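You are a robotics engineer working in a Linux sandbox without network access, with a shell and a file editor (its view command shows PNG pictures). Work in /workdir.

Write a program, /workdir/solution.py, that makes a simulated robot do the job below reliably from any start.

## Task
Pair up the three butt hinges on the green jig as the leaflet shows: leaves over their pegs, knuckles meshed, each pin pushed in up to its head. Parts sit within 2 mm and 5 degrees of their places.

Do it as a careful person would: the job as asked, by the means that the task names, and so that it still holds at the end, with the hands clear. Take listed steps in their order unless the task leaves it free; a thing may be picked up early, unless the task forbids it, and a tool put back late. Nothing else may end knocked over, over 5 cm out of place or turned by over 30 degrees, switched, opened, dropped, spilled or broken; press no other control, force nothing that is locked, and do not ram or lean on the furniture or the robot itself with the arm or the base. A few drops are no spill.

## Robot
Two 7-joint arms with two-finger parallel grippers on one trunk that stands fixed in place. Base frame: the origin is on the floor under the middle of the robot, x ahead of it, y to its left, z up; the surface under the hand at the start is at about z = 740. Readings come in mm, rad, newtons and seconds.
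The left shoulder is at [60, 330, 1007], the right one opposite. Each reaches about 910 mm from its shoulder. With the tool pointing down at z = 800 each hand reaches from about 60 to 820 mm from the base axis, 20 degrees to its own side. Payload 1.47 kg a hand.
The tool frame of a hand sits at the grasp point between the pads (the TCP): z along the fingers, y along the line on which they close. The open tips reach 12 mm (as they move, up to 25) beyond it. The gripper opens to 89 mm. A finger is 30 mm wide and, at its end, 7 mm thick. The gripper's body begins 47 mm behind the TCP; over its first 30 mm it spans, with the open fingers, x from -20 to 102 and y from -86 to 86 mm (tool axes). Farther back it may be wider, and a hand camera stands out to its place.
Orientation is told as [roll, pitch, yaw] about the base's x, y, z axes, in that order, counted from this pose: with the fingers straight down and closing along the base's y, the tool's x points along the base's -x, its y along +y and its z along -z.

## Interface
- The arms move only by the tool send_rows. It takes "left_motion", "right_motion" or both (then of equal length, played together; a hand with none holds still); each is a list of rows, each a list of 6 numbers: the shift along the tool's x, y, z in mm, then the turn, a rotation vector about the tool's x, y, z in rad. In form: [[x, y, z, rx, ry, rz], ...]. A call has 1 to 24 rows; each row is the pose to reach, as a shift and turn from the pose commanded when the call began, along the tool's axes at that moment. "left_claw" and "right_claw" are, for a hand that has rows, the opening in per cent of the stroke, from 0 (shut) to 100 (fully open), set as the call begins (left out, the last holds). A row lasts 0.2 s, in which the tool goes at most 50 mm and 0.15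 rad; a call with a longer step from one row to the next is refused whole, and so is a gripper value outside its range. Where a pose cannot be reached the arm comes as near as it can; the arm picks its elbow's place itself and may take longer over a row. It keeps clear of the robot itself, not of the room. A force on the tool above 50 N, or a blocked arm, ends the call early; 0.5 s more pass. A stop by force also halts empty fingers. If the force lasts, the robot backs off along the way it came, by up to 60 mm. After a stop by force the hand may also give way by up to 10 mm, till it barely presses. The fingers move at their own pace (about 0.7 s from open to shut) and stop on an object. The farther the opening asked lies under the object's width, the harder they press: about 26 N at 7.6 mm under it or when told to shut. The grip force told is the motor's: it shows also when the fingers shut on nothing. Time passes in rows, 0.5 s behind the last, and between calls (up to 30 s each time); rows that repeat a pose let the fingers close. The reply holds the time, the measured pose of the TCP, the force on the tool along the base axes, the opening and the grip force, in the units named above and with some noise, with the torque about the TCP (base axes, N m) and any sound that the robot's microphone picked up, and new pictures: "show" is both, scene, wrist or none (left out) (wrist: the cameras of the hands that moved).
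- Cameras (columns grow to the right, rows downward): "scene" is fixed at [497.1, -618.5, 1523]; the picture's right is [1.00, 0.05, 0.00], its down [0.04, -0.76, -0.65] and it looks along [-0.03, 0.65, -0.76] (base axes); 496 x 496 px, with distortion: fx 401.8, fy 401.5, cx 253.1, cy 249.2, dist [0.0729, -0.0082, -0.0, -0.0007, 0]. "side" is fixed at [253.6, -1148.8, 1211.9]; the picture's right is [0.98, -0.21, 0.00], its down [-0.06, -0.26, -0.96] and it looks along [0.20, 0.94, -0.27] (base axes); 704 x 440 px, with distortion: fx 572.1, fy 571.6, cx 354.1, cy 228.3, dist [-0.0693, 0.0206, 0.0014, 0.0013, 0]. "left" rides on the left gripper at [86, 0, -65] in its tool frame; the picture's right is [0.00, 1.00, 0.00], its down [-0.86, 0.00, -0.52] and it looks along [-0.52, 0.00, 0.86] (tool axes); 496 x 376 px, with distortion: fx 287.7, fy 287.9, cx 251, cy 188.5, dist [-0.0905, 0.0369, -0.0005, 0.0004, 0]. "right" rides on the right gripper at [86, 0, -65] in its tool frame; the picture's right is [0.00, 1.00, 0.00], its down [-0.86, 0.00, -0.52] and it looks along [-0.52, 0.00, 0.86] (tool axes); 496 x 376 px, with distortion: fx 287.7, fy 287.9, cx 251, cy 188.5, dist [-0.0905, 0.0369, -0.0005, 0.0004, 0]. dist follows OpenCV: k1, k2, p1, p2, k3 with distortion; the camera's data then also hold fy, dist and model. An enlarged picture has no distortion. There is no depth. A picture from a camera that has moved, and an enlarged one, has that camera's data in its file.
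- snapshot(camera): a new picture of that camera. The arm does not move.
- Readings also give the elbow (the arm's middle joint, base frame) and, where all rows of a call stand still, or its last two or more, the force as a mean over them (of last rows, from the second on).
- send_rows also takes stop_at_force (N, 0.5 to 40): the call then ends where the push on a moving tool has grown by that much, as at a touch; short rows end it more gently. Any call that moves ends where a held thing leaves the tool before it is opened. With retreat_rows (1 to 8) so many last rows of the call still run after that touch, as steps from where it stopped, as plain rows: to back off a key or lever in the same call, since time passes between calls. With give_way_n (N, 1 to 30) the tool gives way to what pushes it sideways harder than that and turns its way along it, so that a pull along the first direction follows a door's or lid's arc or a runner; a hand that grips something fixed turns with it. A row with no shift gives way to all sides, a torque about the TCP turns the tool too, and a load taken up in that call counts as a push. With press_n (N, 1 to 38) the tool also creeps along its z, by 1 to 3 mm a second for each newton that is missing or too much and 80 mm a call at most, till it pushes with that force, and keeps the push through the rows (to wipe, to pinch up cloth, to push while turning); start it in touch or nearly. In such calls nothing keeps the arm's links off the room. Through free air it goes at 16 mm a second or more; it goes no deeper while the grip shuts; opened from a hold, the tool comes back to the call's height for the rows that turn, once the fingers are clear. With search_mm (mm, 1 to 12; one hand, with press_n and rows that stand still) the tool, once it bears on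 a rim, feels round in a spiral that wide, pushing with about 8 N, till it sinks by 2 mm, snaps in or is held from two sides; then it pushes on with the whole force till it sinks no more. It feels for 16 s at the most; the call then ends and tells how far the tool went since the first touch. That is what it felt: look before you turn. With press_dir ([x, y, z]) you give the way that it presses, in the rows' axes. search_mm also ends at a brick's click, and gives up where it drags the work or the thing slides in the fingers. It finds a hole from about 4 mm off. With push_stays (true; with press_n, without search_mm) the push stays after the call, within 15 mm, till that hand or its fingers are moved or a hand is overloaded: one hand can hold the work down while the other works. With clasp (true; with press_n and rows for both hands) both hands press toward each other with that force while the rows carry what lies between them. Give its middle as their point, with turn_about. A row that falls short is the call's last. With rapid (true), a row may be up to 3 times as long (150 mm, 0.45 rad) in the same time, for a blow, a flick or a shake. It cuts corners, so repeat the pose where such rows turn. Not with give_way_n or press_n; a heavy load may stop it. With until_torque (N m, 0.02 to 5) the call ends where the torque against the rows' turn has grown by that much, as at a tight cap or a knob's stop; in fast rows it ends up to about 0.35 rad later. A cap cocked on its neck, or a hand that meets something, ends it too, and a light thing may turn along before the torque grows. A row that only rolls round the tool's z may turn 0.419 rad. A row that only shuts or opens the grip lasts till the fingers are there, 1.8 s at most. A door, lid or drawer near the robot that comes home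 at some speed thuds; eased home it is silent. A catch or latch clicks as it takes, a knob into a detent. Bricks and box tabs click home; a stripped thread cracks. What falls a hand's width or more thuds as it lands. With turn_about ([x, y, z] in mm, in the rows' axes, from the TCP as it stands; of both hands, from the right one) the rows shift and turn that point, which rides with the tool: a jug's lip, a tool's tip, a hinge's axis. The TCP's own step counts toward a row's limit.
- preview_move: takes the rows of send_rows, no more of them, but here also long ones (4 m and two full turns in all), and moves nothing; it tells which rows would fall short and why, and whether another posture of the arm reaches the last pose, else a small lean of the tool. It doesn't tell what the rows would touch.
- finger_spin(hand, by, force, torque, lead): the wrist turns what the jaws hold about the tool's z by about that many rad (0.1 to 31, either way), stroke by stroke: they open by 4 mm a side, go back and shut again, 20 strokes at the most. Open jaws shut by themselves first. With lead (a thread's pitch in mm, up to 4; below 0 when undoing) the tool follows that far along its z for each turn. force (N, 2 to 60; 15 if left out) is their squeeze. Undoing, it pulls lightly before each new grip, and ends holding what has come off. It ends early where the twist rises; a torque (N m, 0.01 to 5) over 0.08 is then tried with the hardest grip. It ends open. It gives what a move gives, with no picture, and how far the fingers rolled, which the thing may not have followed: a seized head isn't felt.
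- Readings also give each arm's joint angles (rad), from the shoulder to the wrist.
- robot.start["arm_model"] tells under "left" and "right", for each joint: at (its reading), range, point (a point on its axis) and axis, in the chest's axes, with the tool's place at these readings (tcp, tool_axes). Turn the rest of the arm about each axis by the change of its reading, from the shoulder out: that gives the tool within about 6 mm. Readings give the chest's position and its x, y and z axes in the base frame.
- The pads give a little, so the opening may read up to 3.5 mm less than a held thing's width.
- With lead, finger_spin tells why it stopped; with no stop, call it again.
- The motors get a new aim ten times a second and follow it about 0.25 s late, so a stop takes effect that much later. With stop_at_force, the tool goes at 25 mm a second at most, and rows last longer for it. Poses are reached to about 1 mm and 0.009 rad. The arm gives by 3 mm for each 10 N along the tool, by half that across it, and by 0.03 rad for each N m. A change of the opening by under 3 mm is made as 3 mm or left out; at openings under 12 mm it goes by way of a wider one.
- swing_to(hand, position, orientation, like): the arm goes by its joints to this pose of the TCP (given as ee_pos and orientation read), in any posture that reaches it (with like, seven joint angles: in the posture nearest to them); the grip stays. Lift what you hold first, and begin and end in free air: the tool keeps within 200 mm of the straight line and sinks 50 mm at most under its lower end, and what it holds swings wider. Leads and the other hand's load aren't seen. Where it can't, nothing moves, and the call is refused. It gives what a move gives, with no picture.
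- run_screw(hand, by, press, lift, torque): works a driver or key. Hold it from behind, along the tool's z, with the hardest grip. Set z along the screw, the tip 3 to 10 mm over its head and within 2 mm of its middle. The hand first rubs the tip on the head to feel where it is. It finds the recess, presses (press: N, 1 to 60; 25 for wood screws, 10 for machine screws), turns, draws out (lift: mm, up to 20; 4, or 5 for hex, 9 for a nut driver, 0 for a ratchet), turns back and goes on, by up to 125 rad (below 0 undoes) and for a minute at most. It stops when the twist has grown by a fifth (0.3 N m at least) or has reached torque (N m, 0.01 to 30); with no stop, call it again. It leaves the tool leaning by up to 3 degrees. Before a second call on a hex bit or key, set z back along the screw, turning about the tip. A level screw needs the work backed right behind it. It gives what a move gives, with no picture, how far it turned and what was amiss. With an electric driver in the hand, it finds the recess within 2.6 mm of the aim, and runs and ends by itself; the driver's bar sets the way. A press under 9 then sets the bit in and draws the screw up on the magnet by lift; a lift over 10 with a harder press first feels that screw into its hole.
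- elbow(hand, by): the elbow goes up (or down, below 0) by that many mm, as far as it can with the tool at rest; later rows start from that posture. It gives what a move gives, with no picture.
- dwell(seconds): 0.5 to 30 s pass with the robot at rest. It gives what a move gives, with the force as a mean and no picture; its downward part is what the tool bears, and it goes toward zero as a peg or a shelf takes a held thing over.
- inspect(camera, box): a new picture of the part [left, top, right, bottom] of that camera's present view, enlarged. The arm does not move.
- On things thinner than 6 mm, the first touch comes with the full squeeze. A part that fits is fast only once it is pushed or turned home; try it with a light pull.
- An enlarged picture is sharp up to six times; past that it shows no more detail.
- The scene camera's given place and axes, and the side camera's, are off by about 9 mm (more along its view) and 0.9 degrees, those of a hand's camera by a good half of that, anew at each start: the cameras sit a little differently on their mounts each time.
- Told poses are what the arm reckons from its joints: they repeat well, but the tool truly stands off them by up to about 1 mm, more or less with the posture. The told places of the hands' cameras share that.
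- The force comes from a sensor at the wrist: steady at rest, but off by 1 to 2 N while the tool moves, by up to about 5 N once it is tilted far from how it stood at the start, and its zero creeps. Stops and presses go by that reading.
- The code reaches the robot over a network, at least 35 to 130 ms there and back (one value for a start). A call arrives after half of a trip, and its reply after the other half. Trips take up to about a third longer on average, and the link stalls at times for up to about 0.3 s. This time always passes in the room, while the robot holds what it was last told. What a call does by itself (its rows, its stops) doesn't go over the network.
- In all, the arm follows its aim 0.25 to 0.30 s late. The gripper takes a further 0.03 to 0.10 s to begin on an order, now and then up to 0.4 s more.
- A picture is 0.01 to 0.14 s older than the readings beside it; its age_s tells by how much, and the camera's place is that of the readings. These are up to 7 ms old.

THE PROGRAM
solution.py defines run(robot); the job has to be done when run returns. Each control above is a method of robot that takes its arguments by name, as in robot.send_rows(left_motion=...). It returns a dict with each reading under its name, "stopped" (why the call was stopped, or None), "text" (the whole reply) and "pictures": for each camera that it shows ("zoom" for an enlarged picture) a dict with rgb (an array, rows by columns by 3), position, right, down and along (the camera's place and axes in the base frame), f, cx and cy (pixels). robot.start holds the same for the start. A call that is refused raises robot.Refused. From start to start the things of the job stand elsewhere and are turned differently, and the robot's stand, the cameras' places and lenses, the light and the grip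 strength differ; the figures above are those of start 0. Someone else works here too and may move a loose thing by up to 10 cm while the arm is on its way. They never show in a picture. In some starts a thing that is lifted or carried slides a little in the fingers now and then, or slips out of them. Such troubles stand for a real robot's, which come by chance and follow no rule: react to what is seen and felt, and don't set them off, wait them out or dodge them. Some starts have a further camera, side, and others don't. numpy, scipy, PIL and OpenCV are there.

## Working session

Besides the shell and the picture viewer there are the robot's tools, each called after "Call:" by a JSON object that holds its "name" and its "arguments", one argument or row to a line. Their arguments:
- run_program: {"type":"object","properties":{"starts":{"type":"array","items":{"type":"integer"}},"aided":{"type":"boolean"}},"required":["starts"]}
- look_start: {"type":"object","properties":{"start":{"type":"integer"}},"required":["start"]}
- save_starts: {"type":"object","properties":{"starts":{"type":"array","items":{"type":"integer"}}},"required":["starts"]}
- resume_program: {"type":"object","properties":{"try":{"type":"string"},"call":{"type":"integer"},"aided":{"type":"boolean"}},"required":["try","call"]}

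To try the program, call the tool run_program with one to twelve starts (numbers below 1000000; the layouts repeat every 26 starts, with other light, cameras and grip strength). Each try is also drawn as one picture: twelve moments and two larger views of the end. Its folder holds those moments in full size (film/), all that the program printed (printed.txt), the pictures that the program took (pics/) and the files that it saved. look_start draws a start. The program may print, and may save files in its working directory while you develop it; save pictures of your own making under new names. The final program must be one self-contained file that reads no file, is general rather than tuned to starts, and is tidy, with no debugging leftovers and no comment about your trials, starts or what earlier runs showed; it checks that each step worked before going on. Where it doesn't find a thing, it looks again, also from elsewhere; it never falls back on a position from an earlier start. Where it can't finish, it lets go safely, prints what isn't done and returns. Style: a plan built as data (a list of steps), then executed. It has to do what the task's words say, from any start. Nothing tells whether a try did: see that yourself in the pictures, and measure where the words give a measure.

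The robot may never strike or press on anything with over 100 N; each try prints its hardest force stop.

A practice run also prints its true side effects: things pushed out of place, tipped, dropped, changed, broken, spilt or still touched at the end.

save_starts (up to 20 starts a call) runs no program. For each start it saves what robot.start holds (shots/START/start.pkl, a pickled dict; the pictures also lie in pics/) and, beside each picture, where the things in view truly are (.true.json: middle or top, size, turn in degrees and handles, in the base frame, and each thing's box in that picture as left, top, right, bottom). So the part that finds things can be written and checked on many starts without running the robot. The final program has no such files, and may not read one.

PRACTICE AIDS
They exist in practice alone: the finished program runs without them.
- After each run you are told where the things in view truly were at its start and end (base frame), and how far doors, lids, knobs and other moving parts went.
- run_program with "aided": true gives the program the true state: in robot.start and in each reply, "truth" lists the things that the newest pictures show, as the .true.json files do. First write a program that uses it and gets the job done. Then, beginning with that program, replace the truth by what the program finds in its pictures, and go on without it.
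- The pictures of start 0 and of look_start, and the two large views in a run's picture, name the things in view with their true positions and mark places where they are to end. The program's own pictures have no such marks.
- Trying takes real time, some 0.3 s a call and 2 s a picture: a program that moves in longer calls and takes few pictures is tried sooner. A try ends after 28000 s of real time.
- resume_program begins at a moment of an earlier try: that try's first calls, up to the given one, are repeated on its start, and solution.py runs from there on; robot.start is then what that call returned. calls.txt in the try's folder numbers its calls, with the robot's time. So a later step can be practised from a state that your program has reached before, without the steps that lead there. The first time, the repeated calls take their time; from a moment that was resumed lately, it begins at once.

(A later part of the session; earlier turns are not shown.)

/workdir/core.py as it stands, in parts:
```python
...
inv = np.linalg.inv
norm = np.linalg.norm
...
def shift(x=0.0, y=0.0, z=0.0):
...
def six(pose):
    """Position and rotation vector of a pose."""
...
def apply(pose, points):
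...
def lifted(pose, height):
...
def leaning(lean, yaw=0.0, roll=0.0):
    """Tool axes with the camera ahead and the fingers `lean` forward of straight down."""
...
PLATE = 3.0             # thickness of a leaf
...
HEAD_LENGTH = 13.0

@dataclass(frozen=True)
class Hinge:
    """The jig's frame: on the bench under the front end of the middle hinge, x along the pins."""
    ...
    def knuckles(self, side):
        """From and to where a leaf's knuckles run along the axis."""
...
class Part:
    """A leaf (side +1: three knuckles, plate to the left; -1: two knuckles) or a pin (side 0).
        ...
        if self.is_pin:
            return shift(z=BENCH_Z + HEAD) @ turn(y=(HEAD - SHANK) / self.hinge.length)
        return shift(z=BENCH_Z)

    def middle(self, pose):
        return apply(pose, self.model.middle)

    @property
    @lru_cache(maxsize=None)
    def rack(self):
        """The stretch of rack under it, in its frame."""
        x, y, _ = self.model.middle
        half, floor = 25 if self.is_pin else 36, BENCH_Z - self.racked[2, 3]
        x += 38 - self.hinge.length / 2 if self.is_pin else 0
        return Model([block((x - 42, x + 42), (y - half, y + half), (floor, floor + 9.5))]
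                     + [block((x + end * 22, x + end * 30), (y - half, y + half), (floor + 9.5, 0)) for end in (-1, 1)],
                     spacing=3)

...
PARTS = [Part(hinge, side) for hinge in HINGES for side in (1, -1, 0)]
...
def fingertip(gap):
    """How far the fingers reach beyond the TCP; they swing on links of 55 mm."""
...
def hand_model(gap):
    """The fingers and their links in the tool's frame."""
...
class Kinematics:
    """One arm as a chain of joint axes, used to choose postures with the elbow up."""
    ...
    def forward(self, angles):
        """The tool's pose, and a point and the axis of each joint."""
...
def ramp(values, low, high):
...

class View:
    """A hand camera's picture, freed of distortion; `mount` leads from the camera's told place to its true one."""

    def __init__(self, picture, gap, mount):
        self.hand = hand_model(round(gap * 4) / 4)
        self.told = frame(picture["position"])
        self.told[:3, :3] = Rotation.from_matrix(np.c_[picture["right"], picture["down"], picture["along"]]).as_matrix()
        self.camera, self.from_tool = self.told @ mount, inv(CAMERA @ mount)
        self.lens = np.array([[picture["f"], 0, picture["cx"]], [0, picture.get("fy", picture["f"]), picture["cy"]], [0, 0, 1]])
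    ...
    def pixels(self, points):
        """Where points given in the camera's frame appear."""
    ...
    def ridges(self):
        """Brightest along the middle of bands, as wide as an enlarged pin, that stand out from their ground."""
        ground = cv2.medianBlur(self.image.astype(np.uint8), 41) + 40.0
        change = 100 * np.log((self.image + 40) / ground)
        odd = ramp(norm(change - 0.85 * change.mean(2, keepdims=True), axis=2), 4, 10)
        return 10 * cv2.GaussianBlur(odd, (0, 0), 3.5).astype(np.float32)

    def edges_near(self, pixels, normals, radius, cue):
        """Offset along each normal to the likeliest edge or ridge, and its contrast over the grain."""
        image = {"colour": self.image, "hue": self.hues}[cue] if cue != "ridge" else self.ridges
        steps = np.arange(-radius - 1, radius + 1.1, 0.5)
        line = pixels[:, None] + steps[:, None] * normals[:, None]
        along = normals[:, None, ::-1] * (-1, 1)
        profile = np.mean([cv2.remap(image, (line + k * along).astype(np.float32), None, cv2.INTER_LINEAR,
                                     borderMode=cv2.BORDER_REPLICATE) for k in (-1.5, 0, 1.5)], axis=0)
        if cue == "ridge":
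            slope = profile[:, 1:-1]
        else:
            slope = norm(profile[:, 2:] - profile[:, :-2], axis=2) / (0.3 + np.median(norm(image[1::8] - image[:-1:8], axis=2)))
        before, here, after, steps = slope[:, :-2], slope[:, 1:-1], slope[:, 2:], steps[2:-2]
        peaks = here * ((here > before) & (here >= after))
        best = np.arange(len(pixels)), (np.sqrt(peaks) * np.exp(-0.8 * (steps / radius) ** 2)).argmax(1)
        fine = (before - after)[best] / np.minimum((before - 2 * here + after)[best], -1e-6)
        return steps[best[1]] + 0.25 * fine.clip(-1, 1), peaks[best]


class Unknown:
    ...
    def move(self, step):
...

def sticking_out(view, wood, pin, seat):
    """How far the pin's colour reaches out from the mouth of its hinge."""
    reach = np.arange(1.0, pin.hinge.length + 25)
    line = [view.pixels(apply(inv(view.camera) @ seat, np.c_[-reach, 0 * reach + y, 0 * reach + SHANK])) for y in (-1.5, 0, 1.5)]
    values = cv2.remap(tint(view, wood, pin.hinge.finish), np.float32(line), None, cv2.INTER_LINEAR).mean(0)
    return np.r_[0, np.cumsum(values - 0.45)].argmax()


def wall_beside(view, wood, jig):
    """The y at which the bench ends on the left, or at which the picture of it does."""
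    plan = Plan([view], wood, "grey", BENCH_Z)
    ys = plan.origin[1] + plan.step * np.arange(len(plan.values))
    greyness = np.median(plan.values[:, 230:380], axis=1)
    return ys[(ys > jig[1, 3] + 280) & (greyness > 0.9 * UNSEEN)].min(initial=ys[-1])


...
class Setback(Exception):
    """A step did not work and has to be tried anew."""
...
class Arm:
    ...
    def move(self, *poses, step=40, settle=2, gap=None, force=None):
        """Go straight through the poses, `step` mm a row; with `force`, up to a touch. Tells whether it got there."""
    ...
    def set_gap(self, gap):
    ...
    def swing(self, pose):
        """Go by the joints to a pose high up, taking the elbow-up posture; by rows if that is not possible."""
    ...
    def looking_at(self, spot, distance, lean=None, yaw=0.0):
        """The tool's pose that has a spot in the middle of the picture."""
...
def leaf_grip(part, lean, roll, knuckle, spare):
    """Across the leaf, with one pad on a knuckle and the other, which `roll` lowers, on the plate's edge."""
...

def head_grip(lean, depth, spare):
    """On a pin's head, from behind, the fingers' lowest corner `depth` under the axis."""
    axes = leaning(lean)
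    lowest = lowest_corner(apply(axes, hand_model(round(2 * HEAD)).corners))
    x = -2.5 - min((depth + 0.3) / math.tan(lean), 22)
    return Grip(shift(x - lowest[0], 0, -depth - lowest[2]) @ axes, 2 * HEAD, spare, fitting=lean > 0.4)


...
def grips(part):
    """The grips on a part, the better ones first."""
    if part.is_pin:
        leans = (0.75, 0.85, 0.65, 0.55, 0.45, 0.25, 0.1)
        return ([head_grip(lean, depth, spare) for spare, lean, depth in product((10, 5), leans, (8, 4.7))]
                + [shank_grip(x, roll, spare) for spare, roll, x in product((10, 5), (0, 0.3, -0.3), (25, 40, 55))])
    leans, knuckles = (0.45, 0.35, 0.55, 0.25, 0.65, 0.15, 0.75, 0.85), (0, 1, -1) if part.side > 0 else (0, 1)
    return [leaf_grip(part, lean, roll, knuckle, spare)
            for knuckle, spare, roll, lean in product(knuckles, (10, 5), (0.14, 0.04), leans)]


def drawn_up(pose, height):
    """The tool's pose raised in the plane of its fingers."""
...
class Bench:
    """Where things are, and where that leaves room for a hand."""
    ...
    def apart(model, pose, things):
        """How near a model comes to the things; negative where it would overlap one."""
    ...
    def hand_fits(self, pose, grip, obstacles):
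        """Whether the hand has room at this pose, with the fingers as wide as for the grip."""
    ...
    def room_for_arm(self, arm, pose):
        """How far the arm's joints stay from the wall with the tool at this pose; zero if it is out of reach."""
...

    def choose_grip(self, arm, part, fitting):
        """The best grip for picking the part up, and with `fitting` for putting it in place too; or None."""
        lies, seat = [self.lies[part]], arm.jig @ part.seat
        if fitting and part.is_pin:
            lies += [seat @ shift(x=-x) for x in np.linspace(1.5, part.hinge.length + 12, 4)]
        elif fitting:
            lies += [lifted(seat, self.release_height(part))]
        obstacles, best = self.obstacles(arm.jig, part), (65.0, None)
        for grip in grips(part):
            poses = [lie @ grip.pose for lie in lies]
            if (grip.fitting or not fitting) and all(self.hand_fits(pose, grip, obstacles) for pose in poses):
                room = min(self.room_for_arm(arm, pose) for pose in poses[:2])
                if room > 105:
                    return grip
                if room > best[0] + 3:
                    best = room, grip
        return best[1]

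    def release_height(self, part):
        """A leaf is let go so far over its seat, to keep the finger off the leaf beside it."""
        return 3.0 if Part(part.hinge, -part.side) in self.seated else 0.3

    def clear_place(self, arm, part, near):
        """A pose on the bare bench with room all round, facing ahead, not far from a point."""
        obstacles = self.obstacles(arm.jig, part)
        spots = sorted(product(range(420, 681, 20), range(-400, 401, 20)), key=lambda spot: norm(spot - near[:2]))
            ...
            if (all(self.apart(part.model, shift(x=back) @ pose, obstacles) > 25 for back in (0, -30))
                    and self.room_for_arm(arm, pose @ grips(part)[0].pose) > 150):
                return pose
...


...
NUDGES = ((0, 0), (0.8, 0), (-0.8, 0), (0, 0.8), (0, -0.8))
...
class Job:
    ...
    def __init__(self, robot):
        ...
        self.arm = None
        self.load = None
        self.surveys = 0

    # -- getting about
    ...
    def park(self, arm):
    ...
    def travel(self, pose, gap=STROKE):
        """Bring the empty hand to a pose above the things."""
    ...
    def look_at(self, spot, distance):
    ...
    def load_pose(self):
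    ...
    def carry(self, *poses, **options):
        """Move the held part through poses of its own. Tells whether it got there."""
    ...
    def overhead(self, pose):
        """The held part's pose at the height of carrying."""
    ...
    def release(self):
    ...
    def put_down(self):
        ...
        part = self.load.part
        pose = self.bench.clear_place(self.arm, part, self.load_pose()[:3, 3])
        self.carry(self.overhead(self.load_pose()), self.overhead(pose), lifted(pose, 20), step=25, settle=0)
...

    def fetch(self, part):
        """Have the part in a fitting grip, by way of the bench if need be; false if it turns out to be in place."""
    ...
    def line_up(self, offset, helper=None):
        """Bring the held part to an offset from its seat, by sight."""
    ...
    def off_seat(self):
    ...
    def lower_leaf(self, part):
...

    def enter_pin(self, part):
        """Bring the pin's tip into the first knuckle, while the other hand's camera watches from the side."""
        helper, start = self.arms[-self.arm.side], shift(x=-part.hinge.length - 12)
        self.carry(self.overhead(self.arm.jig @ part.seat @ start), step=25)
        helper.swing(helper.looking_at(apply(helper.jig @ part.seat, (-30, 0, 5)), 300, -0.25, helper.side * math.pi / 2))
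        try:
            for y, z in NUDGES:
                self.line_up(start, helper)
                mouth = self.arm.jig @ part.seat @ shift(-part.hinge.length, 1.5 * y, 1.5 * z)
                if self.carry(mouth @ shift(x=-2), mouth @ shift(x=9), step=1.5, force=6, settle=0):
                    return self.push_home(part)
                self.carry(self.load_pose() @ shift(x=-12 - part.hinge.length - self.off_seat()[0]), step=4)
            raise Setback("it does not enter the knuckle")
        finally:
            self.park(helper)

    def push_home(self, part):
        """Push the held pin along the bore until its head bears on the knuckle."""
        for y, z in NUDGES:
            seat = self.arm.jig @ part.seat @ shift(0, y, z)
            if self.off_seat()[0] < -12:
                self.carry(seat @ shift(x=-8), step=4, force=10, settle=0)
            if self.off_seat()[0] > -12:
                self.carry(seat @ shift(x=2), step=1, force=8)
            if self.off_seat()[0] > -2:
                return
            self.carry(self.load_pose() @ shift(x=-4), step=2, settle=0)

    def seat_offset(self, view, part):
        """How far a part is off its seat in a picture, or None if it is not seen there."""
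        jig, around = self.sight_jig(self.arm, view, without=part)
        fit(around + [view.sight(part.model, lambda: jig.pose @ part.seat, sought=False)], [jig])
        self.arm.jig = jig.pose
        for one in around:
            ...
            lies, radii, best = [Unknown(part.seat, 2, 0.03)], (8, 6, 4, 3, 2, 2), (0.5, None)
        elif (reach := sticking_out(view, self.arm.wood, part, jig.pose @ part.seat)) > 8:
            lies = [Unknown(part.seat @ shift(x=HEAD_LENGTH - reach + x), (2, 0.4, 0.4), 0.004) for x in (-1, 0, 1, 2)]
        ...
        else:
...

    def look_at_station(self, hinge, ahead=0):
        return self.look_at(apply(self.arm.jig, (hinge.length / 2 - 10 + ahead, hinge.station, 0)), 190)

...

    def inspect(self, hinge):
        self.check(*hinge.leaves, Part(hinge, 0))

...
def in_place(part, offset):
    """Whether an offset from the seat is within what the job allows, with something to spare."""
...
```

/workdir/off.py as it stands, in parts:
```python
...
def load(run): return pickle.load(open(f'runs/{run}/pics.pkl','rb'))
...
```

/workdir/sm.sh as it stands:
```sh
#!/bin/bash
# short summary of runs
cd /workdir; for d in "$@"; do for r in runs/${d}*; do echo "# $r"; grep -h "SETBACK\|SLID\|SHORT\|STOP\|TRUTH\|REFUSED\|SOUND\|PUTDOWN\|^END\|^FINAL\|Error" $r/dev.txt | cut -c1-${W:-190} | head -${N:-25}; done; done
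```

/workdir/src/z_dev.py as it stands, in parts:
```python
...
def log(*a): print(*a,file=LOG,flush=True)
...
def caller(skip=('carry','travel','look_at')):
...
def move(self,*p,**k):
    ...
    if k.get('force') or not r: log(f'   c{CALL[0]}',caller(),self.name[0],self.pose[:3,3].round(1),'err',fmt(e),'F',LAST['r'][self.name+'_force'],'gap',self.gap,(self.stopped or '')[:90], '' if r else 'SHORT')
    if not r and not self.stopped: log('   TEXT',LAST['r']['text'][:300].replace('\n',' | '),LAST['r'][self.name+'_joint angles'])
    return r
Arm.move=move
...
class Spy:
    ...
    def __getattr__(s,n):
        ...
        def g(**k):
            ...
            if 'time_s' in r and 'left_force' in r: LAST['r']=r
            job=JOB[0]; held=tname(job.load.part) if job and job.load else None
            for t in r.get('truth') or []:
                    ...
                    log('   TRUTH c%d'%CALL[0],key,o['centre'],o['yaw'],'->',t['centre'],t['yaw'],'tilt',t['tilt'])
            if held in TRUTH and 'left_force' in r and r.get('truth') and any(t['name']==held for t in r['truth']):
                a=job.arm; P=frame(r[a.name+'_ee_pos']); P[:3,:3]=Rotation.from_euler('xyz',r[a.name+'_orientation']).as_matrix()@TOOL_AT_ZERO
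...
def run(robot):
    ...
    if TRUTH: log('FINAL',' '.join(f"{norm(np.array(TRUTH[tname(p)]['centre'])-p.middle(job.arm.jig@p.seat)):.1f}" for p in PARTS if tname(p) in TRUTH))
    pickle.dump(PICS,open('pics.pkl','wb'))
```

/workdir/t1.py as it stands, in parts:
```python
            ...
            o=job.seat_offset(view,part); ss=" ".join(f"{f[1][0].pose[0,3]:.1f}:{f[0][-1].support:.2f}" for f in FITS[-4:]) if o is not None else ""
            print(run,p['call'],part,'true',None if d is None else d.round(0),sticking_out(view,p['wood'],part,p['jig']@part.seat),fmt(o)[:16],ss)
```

```bash
cd /workdir && python3 - <<'E'
def sub(path,a,b,new):
    s=open(path).read(); i=s.index(a); j=s.index(b,i) if b else len(s); open(path,'w').write(s[:i]+new+s[j:])
def rep(path,a,b):
    s=open(path).read(); assert a in s,a; open(path,'w').write(s.replace(a,b))
V,S,G,J='src/c_vision.py','src/d_search.py','src/f_grips.py','src/g_job.py'
rep(V,'class View:','''def standing_out(colours, ground):
    """How clearly colours differ from a ground; in brightness alone it takes more than a shadow."""
    change = 100 * np.log((colours + 40.0) / (ground + 40.0))
    return ramp(norm(change - 0.85 * change.mean(-1, keepdims=True), axis=-1), 4, 10)


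class View:''')
sub(V,'        ground = cv2.medianBlur','    def edges_near','''        odd = standing_out(self.image, cv2.medianBlur(self.image.astype(np.uint8), 41))
        return 10 * cv2.GaussianBlur(odd, (0, 0), 3.5).astype(np.float32)

''')
sub(S,'def sticking_out','def wall_beside','''def sticking_out(view, pin, seat):
    """How far something that differs from the bench on both sides reaches out from the mouth of a pin's hinge."""
    reach = np.arange(1.0, pin.hinge.length + 25)
    lines = [view.pixels(apply(inv(view.camera) @ seat, np.c_[-reach, 0 * reach + y, 0 * reach])) for y in (-11, 11, -1.5, 0, 1.5)]
    left, right, *middle = cv2.remap(view.image, np.float32(lines), None, cv2.INTER_LINEAR)
    values = np.minimum(standing_out(np.array(middle), left), standing_out(np.array(middle), right)).mean(0)
    return np.r_[0, np.cumsum(values - 0.6)].argmax()


''')
rep(G,'def head_grip','''def knuckle_grip(part, span, yaw):
    """On the two ends of one knuckle, with the fingers over the leaf's own plate."""
    width = span[1] - span[0]
    return Grip(shift(sum(span) / 2, 13 * part.side, PLATE + 1 + fingertip(width)) @ leaning(0, yaw), width, 6, fitting=False)


def head_grip''')
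rep(G,'''@lru_cache(maxsize=None)
def grips''','''def nose_on_head(lean):
    """Not a grip but a touch: the shut fingers' foremost corner behind a pin's head."""
    corners = apply(leaning(lean), hand_model(0).corners)
    x, _, z = corners[corners[:, 0].argmax()]
    return Grip(shift(-HEAD_LENGTH - x, 0, -z) @ leaning(lean), 0, 0, fitting=True)


@lru_cache(maxsize=None)
def grips''')
rep(G,'''    return [leaf_grip(part, lean, roll, knuckle, spare)
            for knuckle, spare, roll, lean in product(knuckles, (10, 5), (0.14, 0.04), leans)]''','''    spans = sorted(part.hinge.knuckles(part.side), key=lambda span: abs(sum(span)))[:1 if part.side > 0 else 2]
    return ([leaf_grip(part, lean, roll, knuckle, spare)
             for knuckle, spare, roll, lean in product(knuckles, (10, 5), (0.14, 0.04), leans)]
            + [knuckle_grip(part, span, yaw) for span, yaw in product(spans, (math.pi / 2, -math.pi / 2))])''')
sub(G,'    def choose_grip','    def release_height','''    def choose(self, arm, part, options, lies):
        """The first of some grips for which the hand and the arm have room at each of the part's lies, or None."""
        obstacles, best = self.obstacles(arm.jig, part), (65.0, None)
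        for grip in options:
            poses = [lie @ grip.pose for lie in lies]
            if all(self.hand_fits(pose, grip, obstacles) for pose in poses):
                room = min(self.room_for_arm(arm, pose) for pose in poses[:2])
                if room > 105:
                    return grip
                if room > best[0] + 3:
                    best = room, grip
        return best[1]

    def choose_grip(self, arm, part, fitting):
        """The best grip for picking the part up, and with `fitting` for putting it in place too; or None."""
        lies, seat = [self.lies[part]], arm.jig @ part.seat
        if fitting and part.is_pin:
            lies += [seat @ shift(x=-x) for x in np.linspace(LEFT_OUT, part.hinge.length + 12, 4)]
        elif fitting:
            lies += [lifted(seat, self.release_height(part))]
        return self.choose(arm, part, [grip for grip in grips(part) if grip.fitting or not fitting], lies)

''')
rep(G,'''@dataclass
class Grip:''','''LEFT_OUT = 10.0         # a pin is let go so far short of home


@dataclass
class Grip:''')
rep(G,'def clear_place(self, arm, part, near):','def clear_place(self, arm, part, grip, near):')
rep(G,'''and self.room_for_arm(arm, pose @ grips(part)[0].pose) > 150):''','''and all(self.room_for_arm(arm, pose @ one.pose) > 150 for one in (grip, grips(part)[0]))):''')
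rep(J,'clear_place(self.arm, part, self.load_pose','clear_place(self.arm, part, self.load.grip, self.load_pose')
rep(J,'''            self.load = None
            raise Setback("it slipped''','''            self.load = None
            self.arm.set_gap(load.grip.width + load.grip.spare)
            raise Setback("it slipped''')
rep(J,'sticking_out(view, self.arm.wood, part,','sticking_out(view, part,')
sub(J,'    def enter_pin','    def seat_offset','''    def enter_pin(self, part):
        """Slide the held pin into the knuckles as far as it goes lightly, lined up with the other hand's camera too."""
        helper, length = self.arms[-self.arm.side], part.hinge.length
        start = shift(-length - 12, 0, 0.5)
        self.carry(self.overhead(self.arm.jig @ part.seat @ start), step=25)
        helper.swing(helper.looking_at(apply(helper.jig @ part.seat, (-30, 0, 5)), 300, -0.25, helper.side * math.pi / 2))
        try:
            for y, z in NUDGES:
                self.line_up(start, helper)
                seat = self.arm.jig @ part.seat @ shift(0, 1.5 * y, 0.5 + 1.5 * z)
                if self.carry(seat @ shift(x=-length - 2), seat @ shift(x=9 - length), step=1.5, force=5, settle=0):
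                    self.carry(self.arm.jig @ part.seat @ shift(-LEFT_OUT, 0, 0.5), step=3, force=5, settle=0)
                if self.off_seat()[0] > -0.65 * length:
                    return
                self.carry(self.load_pose() @ shift(x=-12 - length - self.off_seat()[0]), step=4)
            raise Setback("it does not enter the knuckles")
        finally:
            self.park(helper)

    def push_home(self, part, out):
        """Push a pin that stands `out` from its seat with the shut fingers, until its head bears on the knuckle."""
        arm, seat = self.arm, self.arm.jig @ part.seat
        behind = seat @ shift(x=-out - 7)
        nose = self.bench.choose(arm, part, map(nose_on_head, (0.45, 0.6, 0.75, 0.3, 0.15)), [behind, seat])
        if not nose:
            raise Setback("there is no room behind it")
        if not (self.travel(drawn_up(behind @ nose.pose, 45), 0) and arm.move(behind @ nose.pose, step=5, force=5)):
            raise Setback("the hand does not get behind it")
        if arm.move(seat @ shift(x=-max(3, out / 8)) @ nose.pose, step=4, force=14, settle=0):
            arm.move(seat @ shift(x=3) @ nose.pose, step=1.5, force=7)
        arm.move(shift(x=-8) @ arm.pose, step=4, settle=0)

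''')
sub(J,'    def look_at_station','    def inspect','''    def look_at_station(self, hinge):
        return self.look_at(apply(self.arm.jig, (hinge.length / 2 - 20, hinge.station, 0)), 200)

    def check(self, view, parts):
        """Parts that a picture does not show in their places count as loose."""
        for part in parts:
            offset = self.seat_offset(view, part)
            if offset is None or not in_place(part, offset):
                self.bench.seated.discard(part)
                raise Setback(f"the {part} is not in its place")
            self.bench.seated.add(part)
            self.bench.lies[part] = self.arm.jig @ part.seat

    def lay_leaf(self, part):
        if self.fetch(part):
            self.lower_leaf(part)
            self.release()
        beside = [leaf for leaf in part.hinge.leaves if leaf in self.bench.seated and leaf != part]
        self.check(self.look_at_station(part.hinge), beside + [part])

    def in_bore(self, part):
        """How far a pin that was left in the knuckles stands out from its seat; None if it is not there."""
        x, y, z = six(inv(self.arm.jig @ part.seat) @ self.bench.lies[part])[:3]
        if self.load or not (x > -part.hinge.length and math.hypot(y, z) < 5):
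            return None
        view = self.look_at_station(part.hinge)
        self.check(view, part.hinge.leaves)
        offset = self.seat_offset(view, part)
        return None if offset is None else max(0, -offset[0])

    def insert_pin(self, part):
        if (out := self.in_bore(part)) is None:
            if self.fetch(part):
                self.enter_pin(part)
                self.release()
            if (out := self.in_bore(part)) is None:
                raise Setback("it is not in the knuckles")
        self.push_home(part, out)
        self.inspect(part.hinge)

''')
rep(J,'self.check(*hinge.leaves, Part(hinge, 0))','self.check(self.look_at_station(hinge), hinge.leaves + (Part(hinge, 0),))')
Z='src/z_dev.py'
rep(Z,"            job=JOB[0]; held=","            if 'left_joint angles' in r: JOINTS.append((CALL[0],n,caller(()),r['left_joint angles'],r['right_joint angles'],r['left_elbow'],r['right_elbow'],r['left_ee_pos'],r['right_ee_pos'],r.get('stopped')))\n            job=JOB[0]; held=")
rep(Z,"PEND=[]","PEND=[]; JOINTS=[]")
rep(Z,"    pickle.dump(PICS","    pickle.dump((JOINTS,robot.start['arm_model'],robot.start['chest position'],job.bench.wall),open('joints.pkl','wb'))\n    pickle.dump(PICS")
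rep(Z,"LAST['r']['text'][:300].replace('\\n',' | '),","' | '.join(l for l in LAST['r']['text'].split('\\n') if not l.startswith(('left_','right_','chest','time')))[:200],")
rep(Z,"if held in TRUTH and","if held in TRUTH and caller(())!='release' and")
E
./mk.sh src/z_dev.py; sed -i "s/sticking_out(view,p\['wood'\],part/sticking_out(view,part/" t1.py
python3 t1.py 019_start0 019_start4 019_start6 019_start2 018_start5 014_start3| awk '{print}' | sed 's/\] \[.*|.*//' | cut -c1-75 | awk '{printf "%s\n",$0}' | cut -c5- | sed 's/ true//; s/start//' | paste - - | cut -c1-150
python3 - <<'E'
from core import *
for p in PARTS:
    if p.side:
        g=grips(p)[-1]; print(p,g.width,[round(Bench.apart(hand_model(round(w)),g.pose,[(p.model,np.eye(4))]),1) for w in (g.width+g.spare,g.width+2)])
E
```

```text
0 52 steel pin [  34. -301.  -13.] 1 None 	0 76 steel pin [  35. -300.  -15.] 0 None 
0 106 steel pin [ 1. -0.  0.] 13 [0.4 0.2 0.0|0 0 -0.1:0.30 0	0 130 brass pin [  30. -253.  -14.] 0 None 
0 154 brass pin [  31. -253.  -17.] 0 None 	0 181 brass pin [ 2. -1. -1.] 13 [0.9 -0.1 -0.0|0 0.2:0.82 0.
0 205 black pin [  26. -204.  -15.] 0 None 	0 229 black pin [  28. -204.  -15.] 0 None 
0 259 black pin [ 3. -0. -0.] 13 [0.0 -0.2 0.0|0  -0.4:0.72 0	0 261 black pin [ 2. -0.  0.] 13 [-0.0 -0.2 -0.0| -0.3:0.87 -
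0 344 black pin [ 2. -0.  1.] 12 [0.0 -0.3 -0.0|0 -1.1:0.61 0	0 355 black pin [ 0. -0.  1.] 13 [0.1 -0.3 0.0|0  -1.1:0.66 0
0 357 steel pin [ 0. -0.  0.] 14 [0.2 0.1 0.0|0 0 -2.1:0.13 -	0 359 brass pin [ 1. -0.  1.] 14 [0.9 -0.1 -0.0|0 -1.9:0.49 -
4 46 steel pin [ -35. -321.  -14.] 0 None 	4 70 steel pin [ -36. -321.  -16.] 0 None 
4 97 steel pin [-0.  0. -1.] 13 [0.5 0.0 0.0|0 0 -1.2:0.16 0.	4 121 brass pin [ -13. -271.  -14.] 0 None 
4 145 brass pin [ -14. -272.  -15.] 0 None 	4 172 brass pin [-0.  0. -0.] 12 [0.8 -0.0 -0.0|- 0.2:0.78 0.
4 174 brass pin [-0.  0. -0.] 13 [0.9 0.1 -0.0|0  -1.4:0.45 -	4 185 brass pin [-1.  0. -0.] 12 [0.8 -0.1 -0.0|- 0.2:0.72 0.
4 209 black pin [  11. -220.  -14.] 0 None 	4 236 black pin [  10. -221.  -15.] 0 None 
4 263 black pin [-0.  1. -0.] 12 [0.1 -0.1 -0.0|- -1.0:0.49 0	4 265 black pin [-1.  1. -0.] 13 [0.0 -0.1 0.0|0  -0.9:0.54 0
4 348 black pin [-0.  1.  0.] 13 [0.1 -0.1 0.0|0  -1.1:0.66 0	4 359 black pin [1. 1. 1.] 13 [0.1 -0.3 0.0|-0 0.1:0.89 0.1:0
4 361 steel pin [1. 1. 0.] 12 [0.3 0.1 0.0|-0  -2.2:0.17 -0.0	4 363 brass pin [-1.  0.  1.] 14 [0.2 0.0 -0.0|-0 -1.0:0.57 0
6 46 steel pin [ -32. -328.  -14.] 0 None 	6 70 steel pin [ -32. -329.  -15.] 0 None 
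6 106 steel pin [-9. -0. -0.] 22 [-8.7 -0.1 -0.0| -9.5:0.45 -	6 108 steel pin [-9. -0.  0.] 22 [-8.7 -0.1 -0.0| -9.3:0.44 -
6 112 steel pin [-9. -0.  0.] 22 [-8.7 -0.1 -0.0| -9.6:0.47 -	6 132 steel pin [-6.  0. -0.] 20 [-5.9 -0.1 -0.0| -6.6:0.41 -
6 134 steel pin [-6. -0. -0.] 19 [-5.8 -0.0 0.0|0 -6.6:0.48 -	6 141 steel pin [-6. -0. -0.] 20 [-5.7 -0.2 -0.0| -6.5:0.48 -
6 148 steel pin [-6. -0.  0.] 19 [-5.9 -0.1 -0.0| -6.3:0.43 -	6 155 steel pin [-6. -0.  0.] 19 [-5.9 -0.1 0.0|0 -6.2:0.55 -
6 159 steel pin [-6. -0. -0.] 19 [-6.0 -0.0 -0.0| -7.6:0.32 -	2 46 steel pin [  35. -359.  -14.] 1 None 
2 70 steel pin [  35. -358.  -15.] 0 None 	2 100 steel pin [1. 1. 0.] 13 [-0.1 -0.2 -0.0| -0.3:0.49 -0.1
2 124 brass pin [  43. -312.  -15.] 0 None 	2 148 brass pin [  43. -311.  -15.] 0 None 
2 175 brass pin [ 0.  1. -0.] 13 [0.1 -0.3 -0.0|0 -1.2:0.60 0	2 199 black pin [  51. -264.  -14.] 0 None 
2 223 black pin [  51. -263.  -15.] 0 None 	2 250 black pin [-0.  1.  1.] 13 [0.3 -0.0 -0.0|0 -0.4:0.55 0
2 252 steel pin [ 0.  1. -0.] 13 [0.1 -0.1 -0.0|- -0.3:0.44 0	2 254 brass pin [ 0.  1. -0.] 13 [-0.0 -0.1 -0.0| -1.5:0.56 -
5 46 steel pin [  -5. -312.  -15.] 0 None 	5 70 steel pin [  -3. -314.  -17.] 0 None 
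5 97 steel pin [-1.  0. -2.] 13 [0.4 0.1 0.0|-0  0.4:0.72 0.4	5 121 brass pin [  -4. -265.  -15.] 0 None 
5 145 brass pin [  -3. -266.  -16.] 0 None 	5 172 brass pin [-1.  1. -2.] 13 [0.2 -0.0 -0.0|- -1.0:0.66 0
5 225 black pin [  -4. -216.  -15.] 0 None 	5 255 black pin [  -3. -218.  -16.] 0 None 
5 282 black pin [ 0.  1. -1.] 12 [0.1 -0.2 0.0|-0 -1.2:0.63 0	5 284 black pin [-0.  1. -1.] 12 [0.0 -0.2 0.0|0  -1.2:0.70 0
5 295 black pin [-0.  1. -1.] 13 [-0.1 -0.1 0.0|0 -1.3:0.60 -	5 297 black pin [-0.  1. -1.] 13 [0.0 -0.1 0.0|0  0.0:0.91 0.
5 308 black pin [-1.  1. -1.] 13 [-0.0 -0.0 0.0|0 -1.2:0.68 -	5 310 black pin [-1.  0. -1.] 12 [0.1 -0.0 0.0|-0 0.1:0.92 1.
5 321 black pin [-1.  1. -1.] 13 [-0.1 0.1 0.0|-0 -1.2:0.60 -	5 323 black pin [-1.  0. -1.] 13 [-0.1 0.1 0.0|-0 -1.3:0.64 -
5 334 black pin [-1.  0. -1.] 13 [-0.0 0.1 0.0|-0 -1.3:0.63 -	5 336 steel pin [-2.  0. -1.] 13 [0.6 0.0 0.0|0 0 0.0:0.19 0.
5 338 brass pin [-1. -0. -2.] 13 [0.1 0.0 -0.0|0  -1.1:0.70 0	3 46 steel pin [  44. -344.  -14.] 1 None 
3 70 steel pin [  44. -344.  -15.] 0 None 	3 99 steel pin [-0.  0. -1.] 12 [0.5 -0.1 -0.0|- -1.1:0.40 0.
3 125 brass pin [  50. -297.  -15.] 0 None 	3 149 brass pin [  50. -297.  -15.] 0 None 
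3 174 brass pin [-0.  1. -0.] 13 [0.1 -0.1 -0.0|0 -1.1:0.64 0	3 198 black pin [  55. -249.  -14.] 0 None 
3 222 black pin [  55. -250.  -15.] 0 None 	3 245 black pin [-0.  1. -0.] 13 [-0.1 -0.0 -0.0| -1.2:0.64 -
3 247 steel pin [-1.  1. -0.] 13 [0.4 -0.1 -0.0|0 -1.2:0.39 0	3 249 brass pin [-1.  1. -1.] 13 [-0.0 -0.0 -0.0| -0.7:0.69 -
3 251 brass pin [-1.  1. -0.] 14 [-0.0 -0.0 -0.0| -1.0:0.64 -	3 262 brass pin [-0.  1.  0.] 13 [0.3 0.0 0.0|0 0 -1.0:0.66 0
3 264 brass pin [-0.  1. -0.] 13 [0.3 -0.0 -0.0|- -0.9:0.66 0	
steel three-knuckle leaf 19.0 [np.float64(1.1), np.float64(1.0)]
steel two-knuckle leaf 19.0 [np.float64(1.1), np.float64(1.0)]
brass three-knuckle leaf 16.6 [np.float64(1.1), np.float64(1.0)]
brass two-knuckle leaf 16.6 [np.float64(1.1), np.float64(1.0)]
black three-knuckle leaf 14.2 [np.float64(1.0), np.float64(0.9)]
black two-knuckle leaf 14.199999999999998 [np.float64(1.0), np.float64(0.9)]
```

Call:
{"name": "run_program", "arguments": {
  "starts": [0,2,6,7],
  "aided": true
}}

```text
start 0: the program ran to its end; ended at 471 s after 306 calls; force stops 0; side effects: none; picture: runs/023_start0/film.png
truly, at the start (base frame, mm): steel three-knuckle leaf middle [378.0, 135.0, 768.0], turned 61.0 degrees; steel two-knuckle leaf middle [466.0, -189.0, 768.0], turned -123.0 degrees; steel button-head pin middle [690.0, -162.0, 765.0], turned -94.0 degrees; brass three-knuckle leaf middle [448.0, 260.0, 768.0], turned 61.0 degrees; brass two-knuckle leaf middle [426.0, -249.0, 768.0], turned -123.0 degrees; brass button-head pin middle [681.0, -212.0, 765.0], turned -94.0 degrees; black three-knuckle leaf middle [413.0, 198.0, 768.0], turned 61.0 degrees; black two-knuckle leaf middle [505.0, -129.0, 768.0], turned -123.0 degrees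; black button-head pin middle [671.0, -261.0, 765.0], turned -94.0 degrees; parts board middle [466.0, -189.0, 751.0], turned -123.0 degrees; parts board middle [413.0, 198.0, 751.0], turned -119.0 degrees; pin cradle middle [678.0, -211.0, 752.0], turned -94.0 degrees
truly, at the end (base frame, mm): steel three-knuckle leaf middle [664.0, 154.0, 780.0], turned 90.0 degrees; steel two-knuckle leaf middle [664.0, 122.0, 780.0], turned -90.0 degrees; steel button-head pin middle [657.0, 138.0, 780.0], turned -90.0 degrees; brass three-knuckle leaf middle [658.0, 54.0, 780.0], turned 90.0 degrees; brass two-knuckle leaf middle [658.0, 26.0, 780.0], turned -90.0 degrees; brass button-head pin middle [652.0, 40.0, 780.0], turned -90.0 degrees; black three-knuckle leaf middle [652.0, -45.0, 780.0], turned 91.0 degrees; black two-knuckle leaf middle [652.0, -71.0, 780.0], turned -90.0 degrees; black button-head pin middle [646.0, -58.0, 780.0], turned -90.0 degrees; parts board middle [466.0, -189.0, 751.0], turned -123.0 degrees; parts board middle [413.0, 198.0, 751.0], turned -119.0 degrees; grooved roller middle [529.0, -500.0, 748.0], turned -90.0 degrees; pin cradle middle [678.0, -211.0, 752.0], turned -94.0 degrees; grooved roller middle [514.0, -575.0, 748.0], turned -90.0 degrees; grooved roller middle [599.0, -545.0, 748.0], turned -90.0 degrees
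Could not lay the steel two-knuckle leaf over its pegs: it slipped out of the fingers.
Could not lay the steel two-knuckle leaf over its pegs: it slipped out of the fingers.
All three hinges are paired up.

start 2: the program ran to its end; ended at 977 s after 675 calls; force stops 0; side effects: pressed on wallx- with the arm or base; picture: runs/023_start2/film.png
truly, at the start (base frame, mm): steel three-knuckle leaf middle [535.0, 74.0, 768.0], turned 111.0 degrees; steel two-knuckle leaf middle [490.0, -315.0, 768.0], turned -124.0 degrees; steel button-head pin middle [692.0, -271.0, 765.0], turned -81.0 degrees; brass three-knuckle leaf middle [485.0, 208.0, 768.0], turned 111.0 degrees; brass two-knuckle leaf middle [450.0, -374.0, 768.0], turned -124.0 degrees; brass button-head pin middle [694.0, -321.0, 765.0], turned -81.0 degrees; black three-knuckle leaf middle [510.0, 141.0, 768.0], turned 111.0 degrees; black two-knuckle leaf middle [531.0, -255.0, 768.0], turned -124.0 degrees; black button-head pin middle [696.0, -372.0, 765.0], turned -81.0 degrees; parts board middle [510.0, 141.0, 751.0], turned -69.0 degrees; parts board middle [490.0, -315.0, 751.0], turned -124.0 degrees
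truly, at the end (base frame, mm): steel three-knuckle leaf middle [664.0, 104.0, 780.0], turned 90.0 degrees; steel two-knuckle leaf middle [664.0, 72.0, 780.0], turned -90.0 degrees; steel button-head pin middle [657.0, 88.0, 780.0], turned -90.0 degrees; brass three-knuckle leaf middle [658.0, 4.0, 780.0], turned 90.0 degrees; brass two-knuckle leaf middle [658.0, -25.0, 780.0], turned -90.0 degrees; brass button-head pin middle [652.0, -10.0, 780.0], turned -90.0 degrees; black three-knuckle leaf middle [652.0, -95.0, 780.0], turned 90.0 degrees; black two-knuckle leaf middle [652.0, -121.0, 780.0], turned -90.0 degrees; black button-head pin middle [696.0, -372.0, 765.0], turned -81.0 degrees; parts board middle [490.0, -315.0, 751.0], turned -124.0 degrees; grooved roller middle [529.0, -550.0, 748.0], turned -90.0 degrees; parts board middle [510.0, 141.0, 751.0], turned -69.0 degrees; pin cradle middle [692.0, -321.0, 752.0], turned -81.0 degrees; grooved roller middle [514.0, -625.0, 748.0], turned -90.0 degrees; grooved roller middle [599.0, -595.0, 748.0], turned -90.0 degrees
Could not lay the black two-knuckle leaf over its pegs: the black three-knuckle leaf is not in its place.
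Could not lay the black three-knuckle leaf over its pegs: it is not to be seen.
Could not lay the black three-knuckle leaf over its pegs: it is not to be seen.
Could not lay the black three-knuckle leaf over its pegs: it is not to be seen.
Could not lay the black three-knuckle leaf over its pegs: it is not to be seen.
Could not lay the black three-knuckle leaf over its pegs: it is not to be seen.
Could not lay the black three-knuckle leaf over its pegs: it is not to be seen.
Could not lay the black three-knuckle leaf over its pegs: it is not to be seen.
Not done: lay the black three-knuckle leaf over its pegs; lay the black two-knuckle leaf over its pegs; push the black pin in up to its head; inspect the steel hinge; inspect the brass hinge

start 6: the program ran to its end; ended at 180 s after 121 calls; force stops 0; side effects: none; picture: runs/023_start6/film.png
truly, at the start (base frame, mm): steel three-knuckle leaf middle [699.0, 252.0, 768.0], turned 93.0 degrees; steel two-knuckle leaf middle [505.0, -233.0, 768.0], turned -81.0 degrees; steel button-head pin middle [675.0, -241.0, 765.0], turned -80.0 degrees; brass three-knuckle leaf middle [691.0, 396.0, 768.0], turned 93.0 degrees; brass two-knuckle leaf middle [516.0, -304.0, 768.0], turned -81.0 degrees; brass button-head pin middle [678.0, -292.0, 765.0], turned -80.0 degrees; black three-knuckle leaf middle [695.0, 324.0, 768.0], turned 93.0 degrees; black two-knuckle leaf middle [495.0, -162.0, 768.0], turned -81.0 degrees; black button-head pin middle [682.0, -342.0, 765.0], turned -80.0 degrees; parts board middle [505.0, -233.0, 751.0], turned -81.0 degrees; parts board middle [695.0, 324.0, 751.0], turned -87.0 degrees
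truly, at the end (base frame, mm): steel three-knuckle leaf middle [714.0, 104.0, 780.0], turned 90.0 degrees; steel two-knuckle leaf middle [714.0, 72.0, 780.0], turned -90.0 degrees; steel button-head pin middle [696.0, 88.0, 780.0], turned -90.0 degrees; brass three-knuckle leaf middle [691.0, 396.0, 768.0], turned 93.0 degrees; brass two-knuckle leaf middle [516.0, -304.0, 768.0], turned -81.0 degrees; brass button-head pin middle [678.0, -292.0, 765.0], turned -80.0 degrees; black three-knuckle leaf middle [695.0, 324.0, 768.0], turned 93.0 degrees; black two-knuckle leaf middle [495.0, -162.0, 768.0], turned -81.0 degrees; black button-head pin middle [682.0, -342.0, 765.0], turned -80.0 degrees; parts board middle [505.0, -233.0, 751.0], turned -81.0 degrees; grooved roller middle [579.0, -550.0, 748.0], turned -90.0 degrees; pin cradle middle [676.0, -291.0, 752.0], turned -80.0 degrees; parts board middle [695.0, 324.0, 751.0], turned -87.0 degrees; grooved roller middle [564.0, -625.0, 748.0], turned -90.0 degrees
Could not push the steel pin in up to its head: the hand does not get behind it.
Could not push the steel pin in up to its head: the hand does not get behind it.
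Could not push the steel pin in up to its head: the hand does not get behind it.
Could not push the steel pin in up to its head: the hand does not get behind it.
Could not push the steel pin in up to its head: the hand does not get behind it.
Could not push the steel pin in up to its head: the hand does not get behind it.
Could not push the steel pin in up to its head: the hand does not get behind it.
Could not push the steel pin in up to its head: the hand does not get behind it.
Not done: push the steel pin in up to its head; lay the brass three-knuckle leaf over its pegs; lay the brass two-knuckle leaf over its pegs; push the brass pin in up to its head; lay the black three-knuckle leaf over its pegs; lay the black two-knuckle leaf over its pegs; push the black pin in up to its head; inspect the steel hinge; inspect the brass hinge

start 7: the program ran to its end; ended at 494 s after 317 calls; force stops 0; side effects: none; picture: runs/023_start7/film.png
truly, at the start (base frame, mm): steel three-knuckle leaf middle [580.0, 228.0, 768.0], turned 124.0 degrees; steel two-knuckle leaf middle [586.0, -152.0, 768.0], turned -95.0 degrees; steel button-head pin middle [737.0, -145.0, 765.0], turned -80.0 degrees; brass three-knuckle leaf middle [499.0, 347.0, 768.0], turned 124.0 degrees; brass two-knuckle leaf middle [580.0, -224.0, 768.0], turned -95.0 degrees; brass button-head pin middle [739.0, -195.0, 765.0], turned -80.0 degrees; black three-knuckle leaf middle [540.0, 288.0, 768.0], turned 124.0 degrees; black two-knuckle leaf middle [592.0, -80.0, 768.0], turned -95.0 degrees; black button-head pin middle [742.0, -245.0, 765.0], turned -80.0 degrees; parts board middle [586.0, -152.0, 751.0], turned -95.0 degrees; parts board middle [540.0, 288.0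, 751.0], turned -56.0 degrees; pin cradle middle [737.0, -195.0, 752.0], turned -80.0 degrees; grooved roller middle [579.0, -450.0, 748.0], turned -90.0 degrees
truly, at the end (base frame, mm): steel three-knuckle leaf middle [714.0, 204.0, 780.0], turned 90.0 degrees; steel two-knuckle leaf middle [714.0, 172.0, 780.0], turned -90.0 degrees; steel button-head pin middle [707.0, 188.0, 780.0], turned -90.0 degrees; brass three-knuckle leaf middle [708.0, 105.0, 780.0], turned 90.0 degrees; brass two-knuckle leaf middle [708.0, 76.0, 780.0], turned -90.0 degrees; brass button-head pin middle [701.0, 90.0, 780.0], turned -90.0 degrees; black three-knuckle leaf middle [702.0, 5.0, 780.0], turned 91.0 degrees; black two-knuckle leaf middle [702.0, -21.0, 780.0], turned -90.0 degrees; black button-head pin middle [696.0, -8.0, 780.0], turned -90.0 degrees; parts board middle [540.0, 288.0, 751.0], turned -56.0 degrees; parts board middle [586.0, -152.0, 751.0], turned -95.0 degrees; grooved roller middle [579.0, -450.0, 748.0], turned -90.0 degrees; grooved roller middle [564.0, -525.0, 748.0], turned -90.0 degrees
Could not lay the steel two-knuckle leaf over its pegs: it slipped out of the fingers.
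Could not lay the black two-knuckle leaf over its pegs: it slipped out of the fingers.
All three hinges are paired up.
```

```bash
cd /workdir && N=8 ./sm.sh 023; cat > jl.py <<'E'
import pickle,sys,numpy as np
from core import *
np.set_printoptions(precision=2,suppress=True,linewidth=200,floatmode='fixed',sign=' ')
def rows(run):
    J,model,chest,wall=pickle.load(open(f'runs/{run}/joints.pkl','rb'))
    K=[Kinematics(model[n],np.array(chest)) for n in('left','right')]
    last=[None,None]
    for c,n,who,*r,stop in J:
        for i in(0,1):
            q=np.array(r[i])
            if last[i] is None or abs(q-last[i]).max()>.03:
                pts=K[i].forward(q)[1]; last[i]=q
                yield c,n,who,i,q,np.array(r[2+i]),np.array(r[4+i]),wall-pts[2:,1].max(),stop
if __name__=='__main__':
    run,side,a,b=sys.argv[1],int(sys.argv[2]),int(sys.argv[3]),int(sys.argv[4])
    for c,n,who,i,q,e,t,room,stop in rows(run):
        if i==side and a<=c<=b: print(c,n[:5],who[:10].ljust(10),q,'elb',e.astype(int),'tcp',t.astype(int),f'room {room:.0f}',(stop or '')[:50])
E
python3 jl.py 023_start2 0 0 50
```

```text
# runs/023_start0
   SLIDE c64 carry steel two-knuckle leaf [  0.7   3.5 -35.9] tilt 1 -> 0 at [466.0, -185.0, 768.0] gap 22.0
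   STOP c64 send_rows stopped in row 2 (right hand): the held thing left the tool; the commanded pose is now the measured one
   c64 pick_up r [ 451.2 -183.5  822.9] err [0.3 0.5 0.1|-0 0 0] F [-0.7, 0.0, 0.7] gap 22.0 stopped in row 2 (right hand): the held thing left the tool; the commanded pose is now the SHORT
SETBACK c65 lay the steel two-knuckle leaf over its pegs : Setback it slipped out of the fingers
   SLIDE c78 carry steel two-knuckle leaf [  0.4  -9.3 -15.8] tilt 0 -> 14 at [664.0, 113.0, 787.0] gap 16.8
   STOP c78 send_rows stopped in row 17 (right hand): the held thing left the tool; the commanded pose is now the measured one
   c78 lower_leaf r [650.5 121.6 825.6] err [-0.0 0.7 -0.5|-2 -6 3] F [-0.3, -0.1, 0.8] gap 16.8 stopped in row 17 (right hand): the held thing left the tool; the commanded pose is now th SH
SETBACK c79 lay the steel two-knuckle leaf over its pegs : Setback it slipped out of the fingers
# runs/023_start2
   STOP c23 send_rows stopped in row 8 (left hand): the arm was blocked (forearm on something outside); the commanded pose is now the measured one
   c23 take_stock l [ 538.8  215.8 1037.5] err [18.8 -34.6 -32.5|-69 45 96] F [0.2, -0.1, 0.1] gap 88.8 stopped in row 8 (left hand): the arm was blocked (forearm on something outside); the 
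   TRUTH c100 steel button-head pin [646.0, 88.0, 780.0] -90.0 -> [655.0, 88.0, 780.0] -90.0 tilt 11
   TRUTH c182 brass button-head pin [641.0, -10.0, 780.0] -90.0 -> [649.0, -10.0, 780.0] -90.0 tilt 11
SETBACK c235 lay the black two-knuckle leaf over its pegs : Setback the black three-knuckle leaf is not in its place
   TRUTH c277 leaflet [889.0, 37.0, 873.0] -92.0 -> [853.0, -870.0, 873.0] -90.0 tilt 0
   c287 examine r [ 201.9 -398.1  900.8] err [34.0 -126.0 -0.3|1 4 0] F [1.2, 0.0, -0.1] gap 88.8  SHORT
   c289 examine r [ 201.1 -397.8  900.7] err [-36.8 -125.7 -0.5|-1 -5 1] F [1.0, 0.3, -0.1] gap 88.8  SHORT
# runs/023_start6
   c98 push_home r [629.6  87.3 853.2] err [19.6 -0.6 15.7|9 283 -3] F [0.3, -0.1, 0.9] gap 0.0  SHORT
SETBACK c98 push the steel pin in up to its head : Setback the hand does not get behind it
   c101 push_home r [631.4  87.5 853.9] err [21.2 -0.4 16.1|11 292 4] F [0.5, -0.7, 0.3] gap 0.0  SHORT
SETBACK c101 push the steel pin in up to its head : Setback the hand does not get behind it
   c104 push_home r [631.7  86.4 853.3] err [21.9 -1.4 15.3|9 291 7] F [0.4, 0.0, 0.4] gap 0.0  SHORT
SETBACK c104 push the steel pin in up to its head : Setback the hand does not get behind it
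   c107 push_home r [630.4  87.1 853.2] err [20.0 -0.8 15.4|8 289 0] F [0.1, -0.3, 0.3] gap 1.5  SHORT
SETBACK c107 push the steel pin in up to its head : Setback the hand does not get behind it
# runs/023_start7
   TRUTH c61 black two-knuckle leaf [592.0, -80.0, 768.0] -95.0 -> [592.0, -80.0, 768.0] -91.0 tilt 0
   SLIDE c61 carry steel two-knuckle leaf [-22.5 -50.9 -34.7] tilt 0 -> 5 at [600.0, -109.0, 770.0] gap 0.0
   STOP c61 send_rows stopped in row 5 (right hand): the held thing left the tool; the commanded pose is now the measured one
   c61 lower_leaf r [606.1 -59.2 822.8] err [-91.2 -229.2 0.3|-32 -1 51] F [-0.2, -0.2, -0.2] gap 0.0 stopped in row 5 (right hand): the held thing left the tool; the commanded pose is now t
SETBACK c62 lay the steel two-knuckle leaf over its pegs : Setback it slipped out of the fingers
   TRUTH c118 steel button-head pin [696.0, 188.0, 780.0] -91.0 -> [705.0, 188.0, 780.0] -90.0 tilt 11
   TRUTH c200 brass button-head pin [691.0, 90.0, 780.0] -90.0 -> [698.0, 90.0, 780.0] -90.0 tilt 11
   SLIDE c244 carry black two-knuckle leaf [-44.7  93.4 -59.3] tilt 0 -> 0 at [625.0, 56.0, 746.0] gap 0.0
1 swing find_jig   [ 0.23 -0.41  0.03  2.29 -0.18  0.74  0.36] elb [  -6  343 1297] tcp [  520   229  1089] room 182 
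5 swing park       [ 0.01 -0.73  0.00  2.48 -0.01  1.09  0.01] elb [ -96  331 1261] tcp [  400   328  1060] room 208 
16 swing travel     [ 0.69  0.23 -0.01  2.05 -1.32  0.52  1.78] elb [  151   255  1280] tcp [565 -13 940] room 251 
19 send_ travel     [ 0.55  0.41  0.03  1.85 -0.83  0.65  1.49] elb [  199   243  1254] tcp [ 621   39  897] room 270 
21 send_ travel     [-0.25  0.38  0.60  2.17 -0.68 -0.01  0.34] elb [  211   338  1264] tcp [ 616   67  902] room 182 
23 send_ travel     [-2.05  0.45  2.36  2.36 -0.71  0.62  0.65] elb [   49   431  1286] tcp [  539   216  1037] room 95 stopped in row 8 (left hand): the arm was blocked 
25 swing travel     [ 0.34 -0.06  0.17  2.46 -0.63  0.38  1.06] elb [   88   309  1303] tcp [ 490  107  900] room 203 
28 send_ travel     [ 0.39  0.10  0.23  2.29 -0.85  0.43  1.33] elb [  129   288  1294] tcp [ 506   42  895] room 220 
30 send_ travel     [ 0.37  0.24  0.13  2.26 -0.92  0.36  1.71] elb [  171   280  1279] tcp [ 531   83  835] room 235 
31 send_ grasp      [ 0.39  0.32  0.10  2.24 -1.00  0.33  1.80] elb [  188   271  1268] tcp [ 532   80  808] room 244 
33 send_ grasp      [ 0.43  0.39  0.06  2.21 -1.09  0.30  1.89] elb [  202   261  1258] tcp [ 533   76  786] room 255 
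35 send_ carry      [ 0.41  0.36  0.08  2.22 -1.05  0.31  1.85] elb [  197   264  1262] tcp [ 533   76  796] room 250 
36 send_ carry      [ 0.38  0.29  0.12  2.24 -0.94  0.35  1.74] elb [  180   273  1273] tcp [ 533   76  823] room 240 
37 send_ carry      [ 0.01  0.57  0.33  1.91 -0.69  0.26  0.92] elb [  259   311  1226] tcp [ 663  107  823] room 210 
41 send_ carry      [ 0.04  0.62  0.29  1.90 -0.71  0.23  0.95] elb [  269   306  1215] tcp [ 663  107  798] room 216 
43 send_ release    [ 0.01  0.58  0.33  1.92 -0.68  0.25  0.92] elb [  262   311  1225] tcp [ 662  109  816] room 210 
44 send_ rise       [-0.03  0.54  0.37  1.93 -0.64  0.28  0.87] elb [  253   316  1232] tcp [ 662  112  835] room 205 
45 send_ travel     [ 0.36  0.31  0.05  2.13 -1.11  0.28  1.42] elb [  189   278  1270] tcp [ 597   89  862] room 241 
47 send_ park       [ 0.32  0.23  0.11  2.14 -0.94  0.33  1.25] elb [  170   287  1279] tcp [ 596   89  899] room 230 
48 swing park       [-0.00 -0.73  0.00  2.49 -0.00  1.08  0.00] elb [ -96  329 1260] tcp [  400   330  1060] room 209 
```

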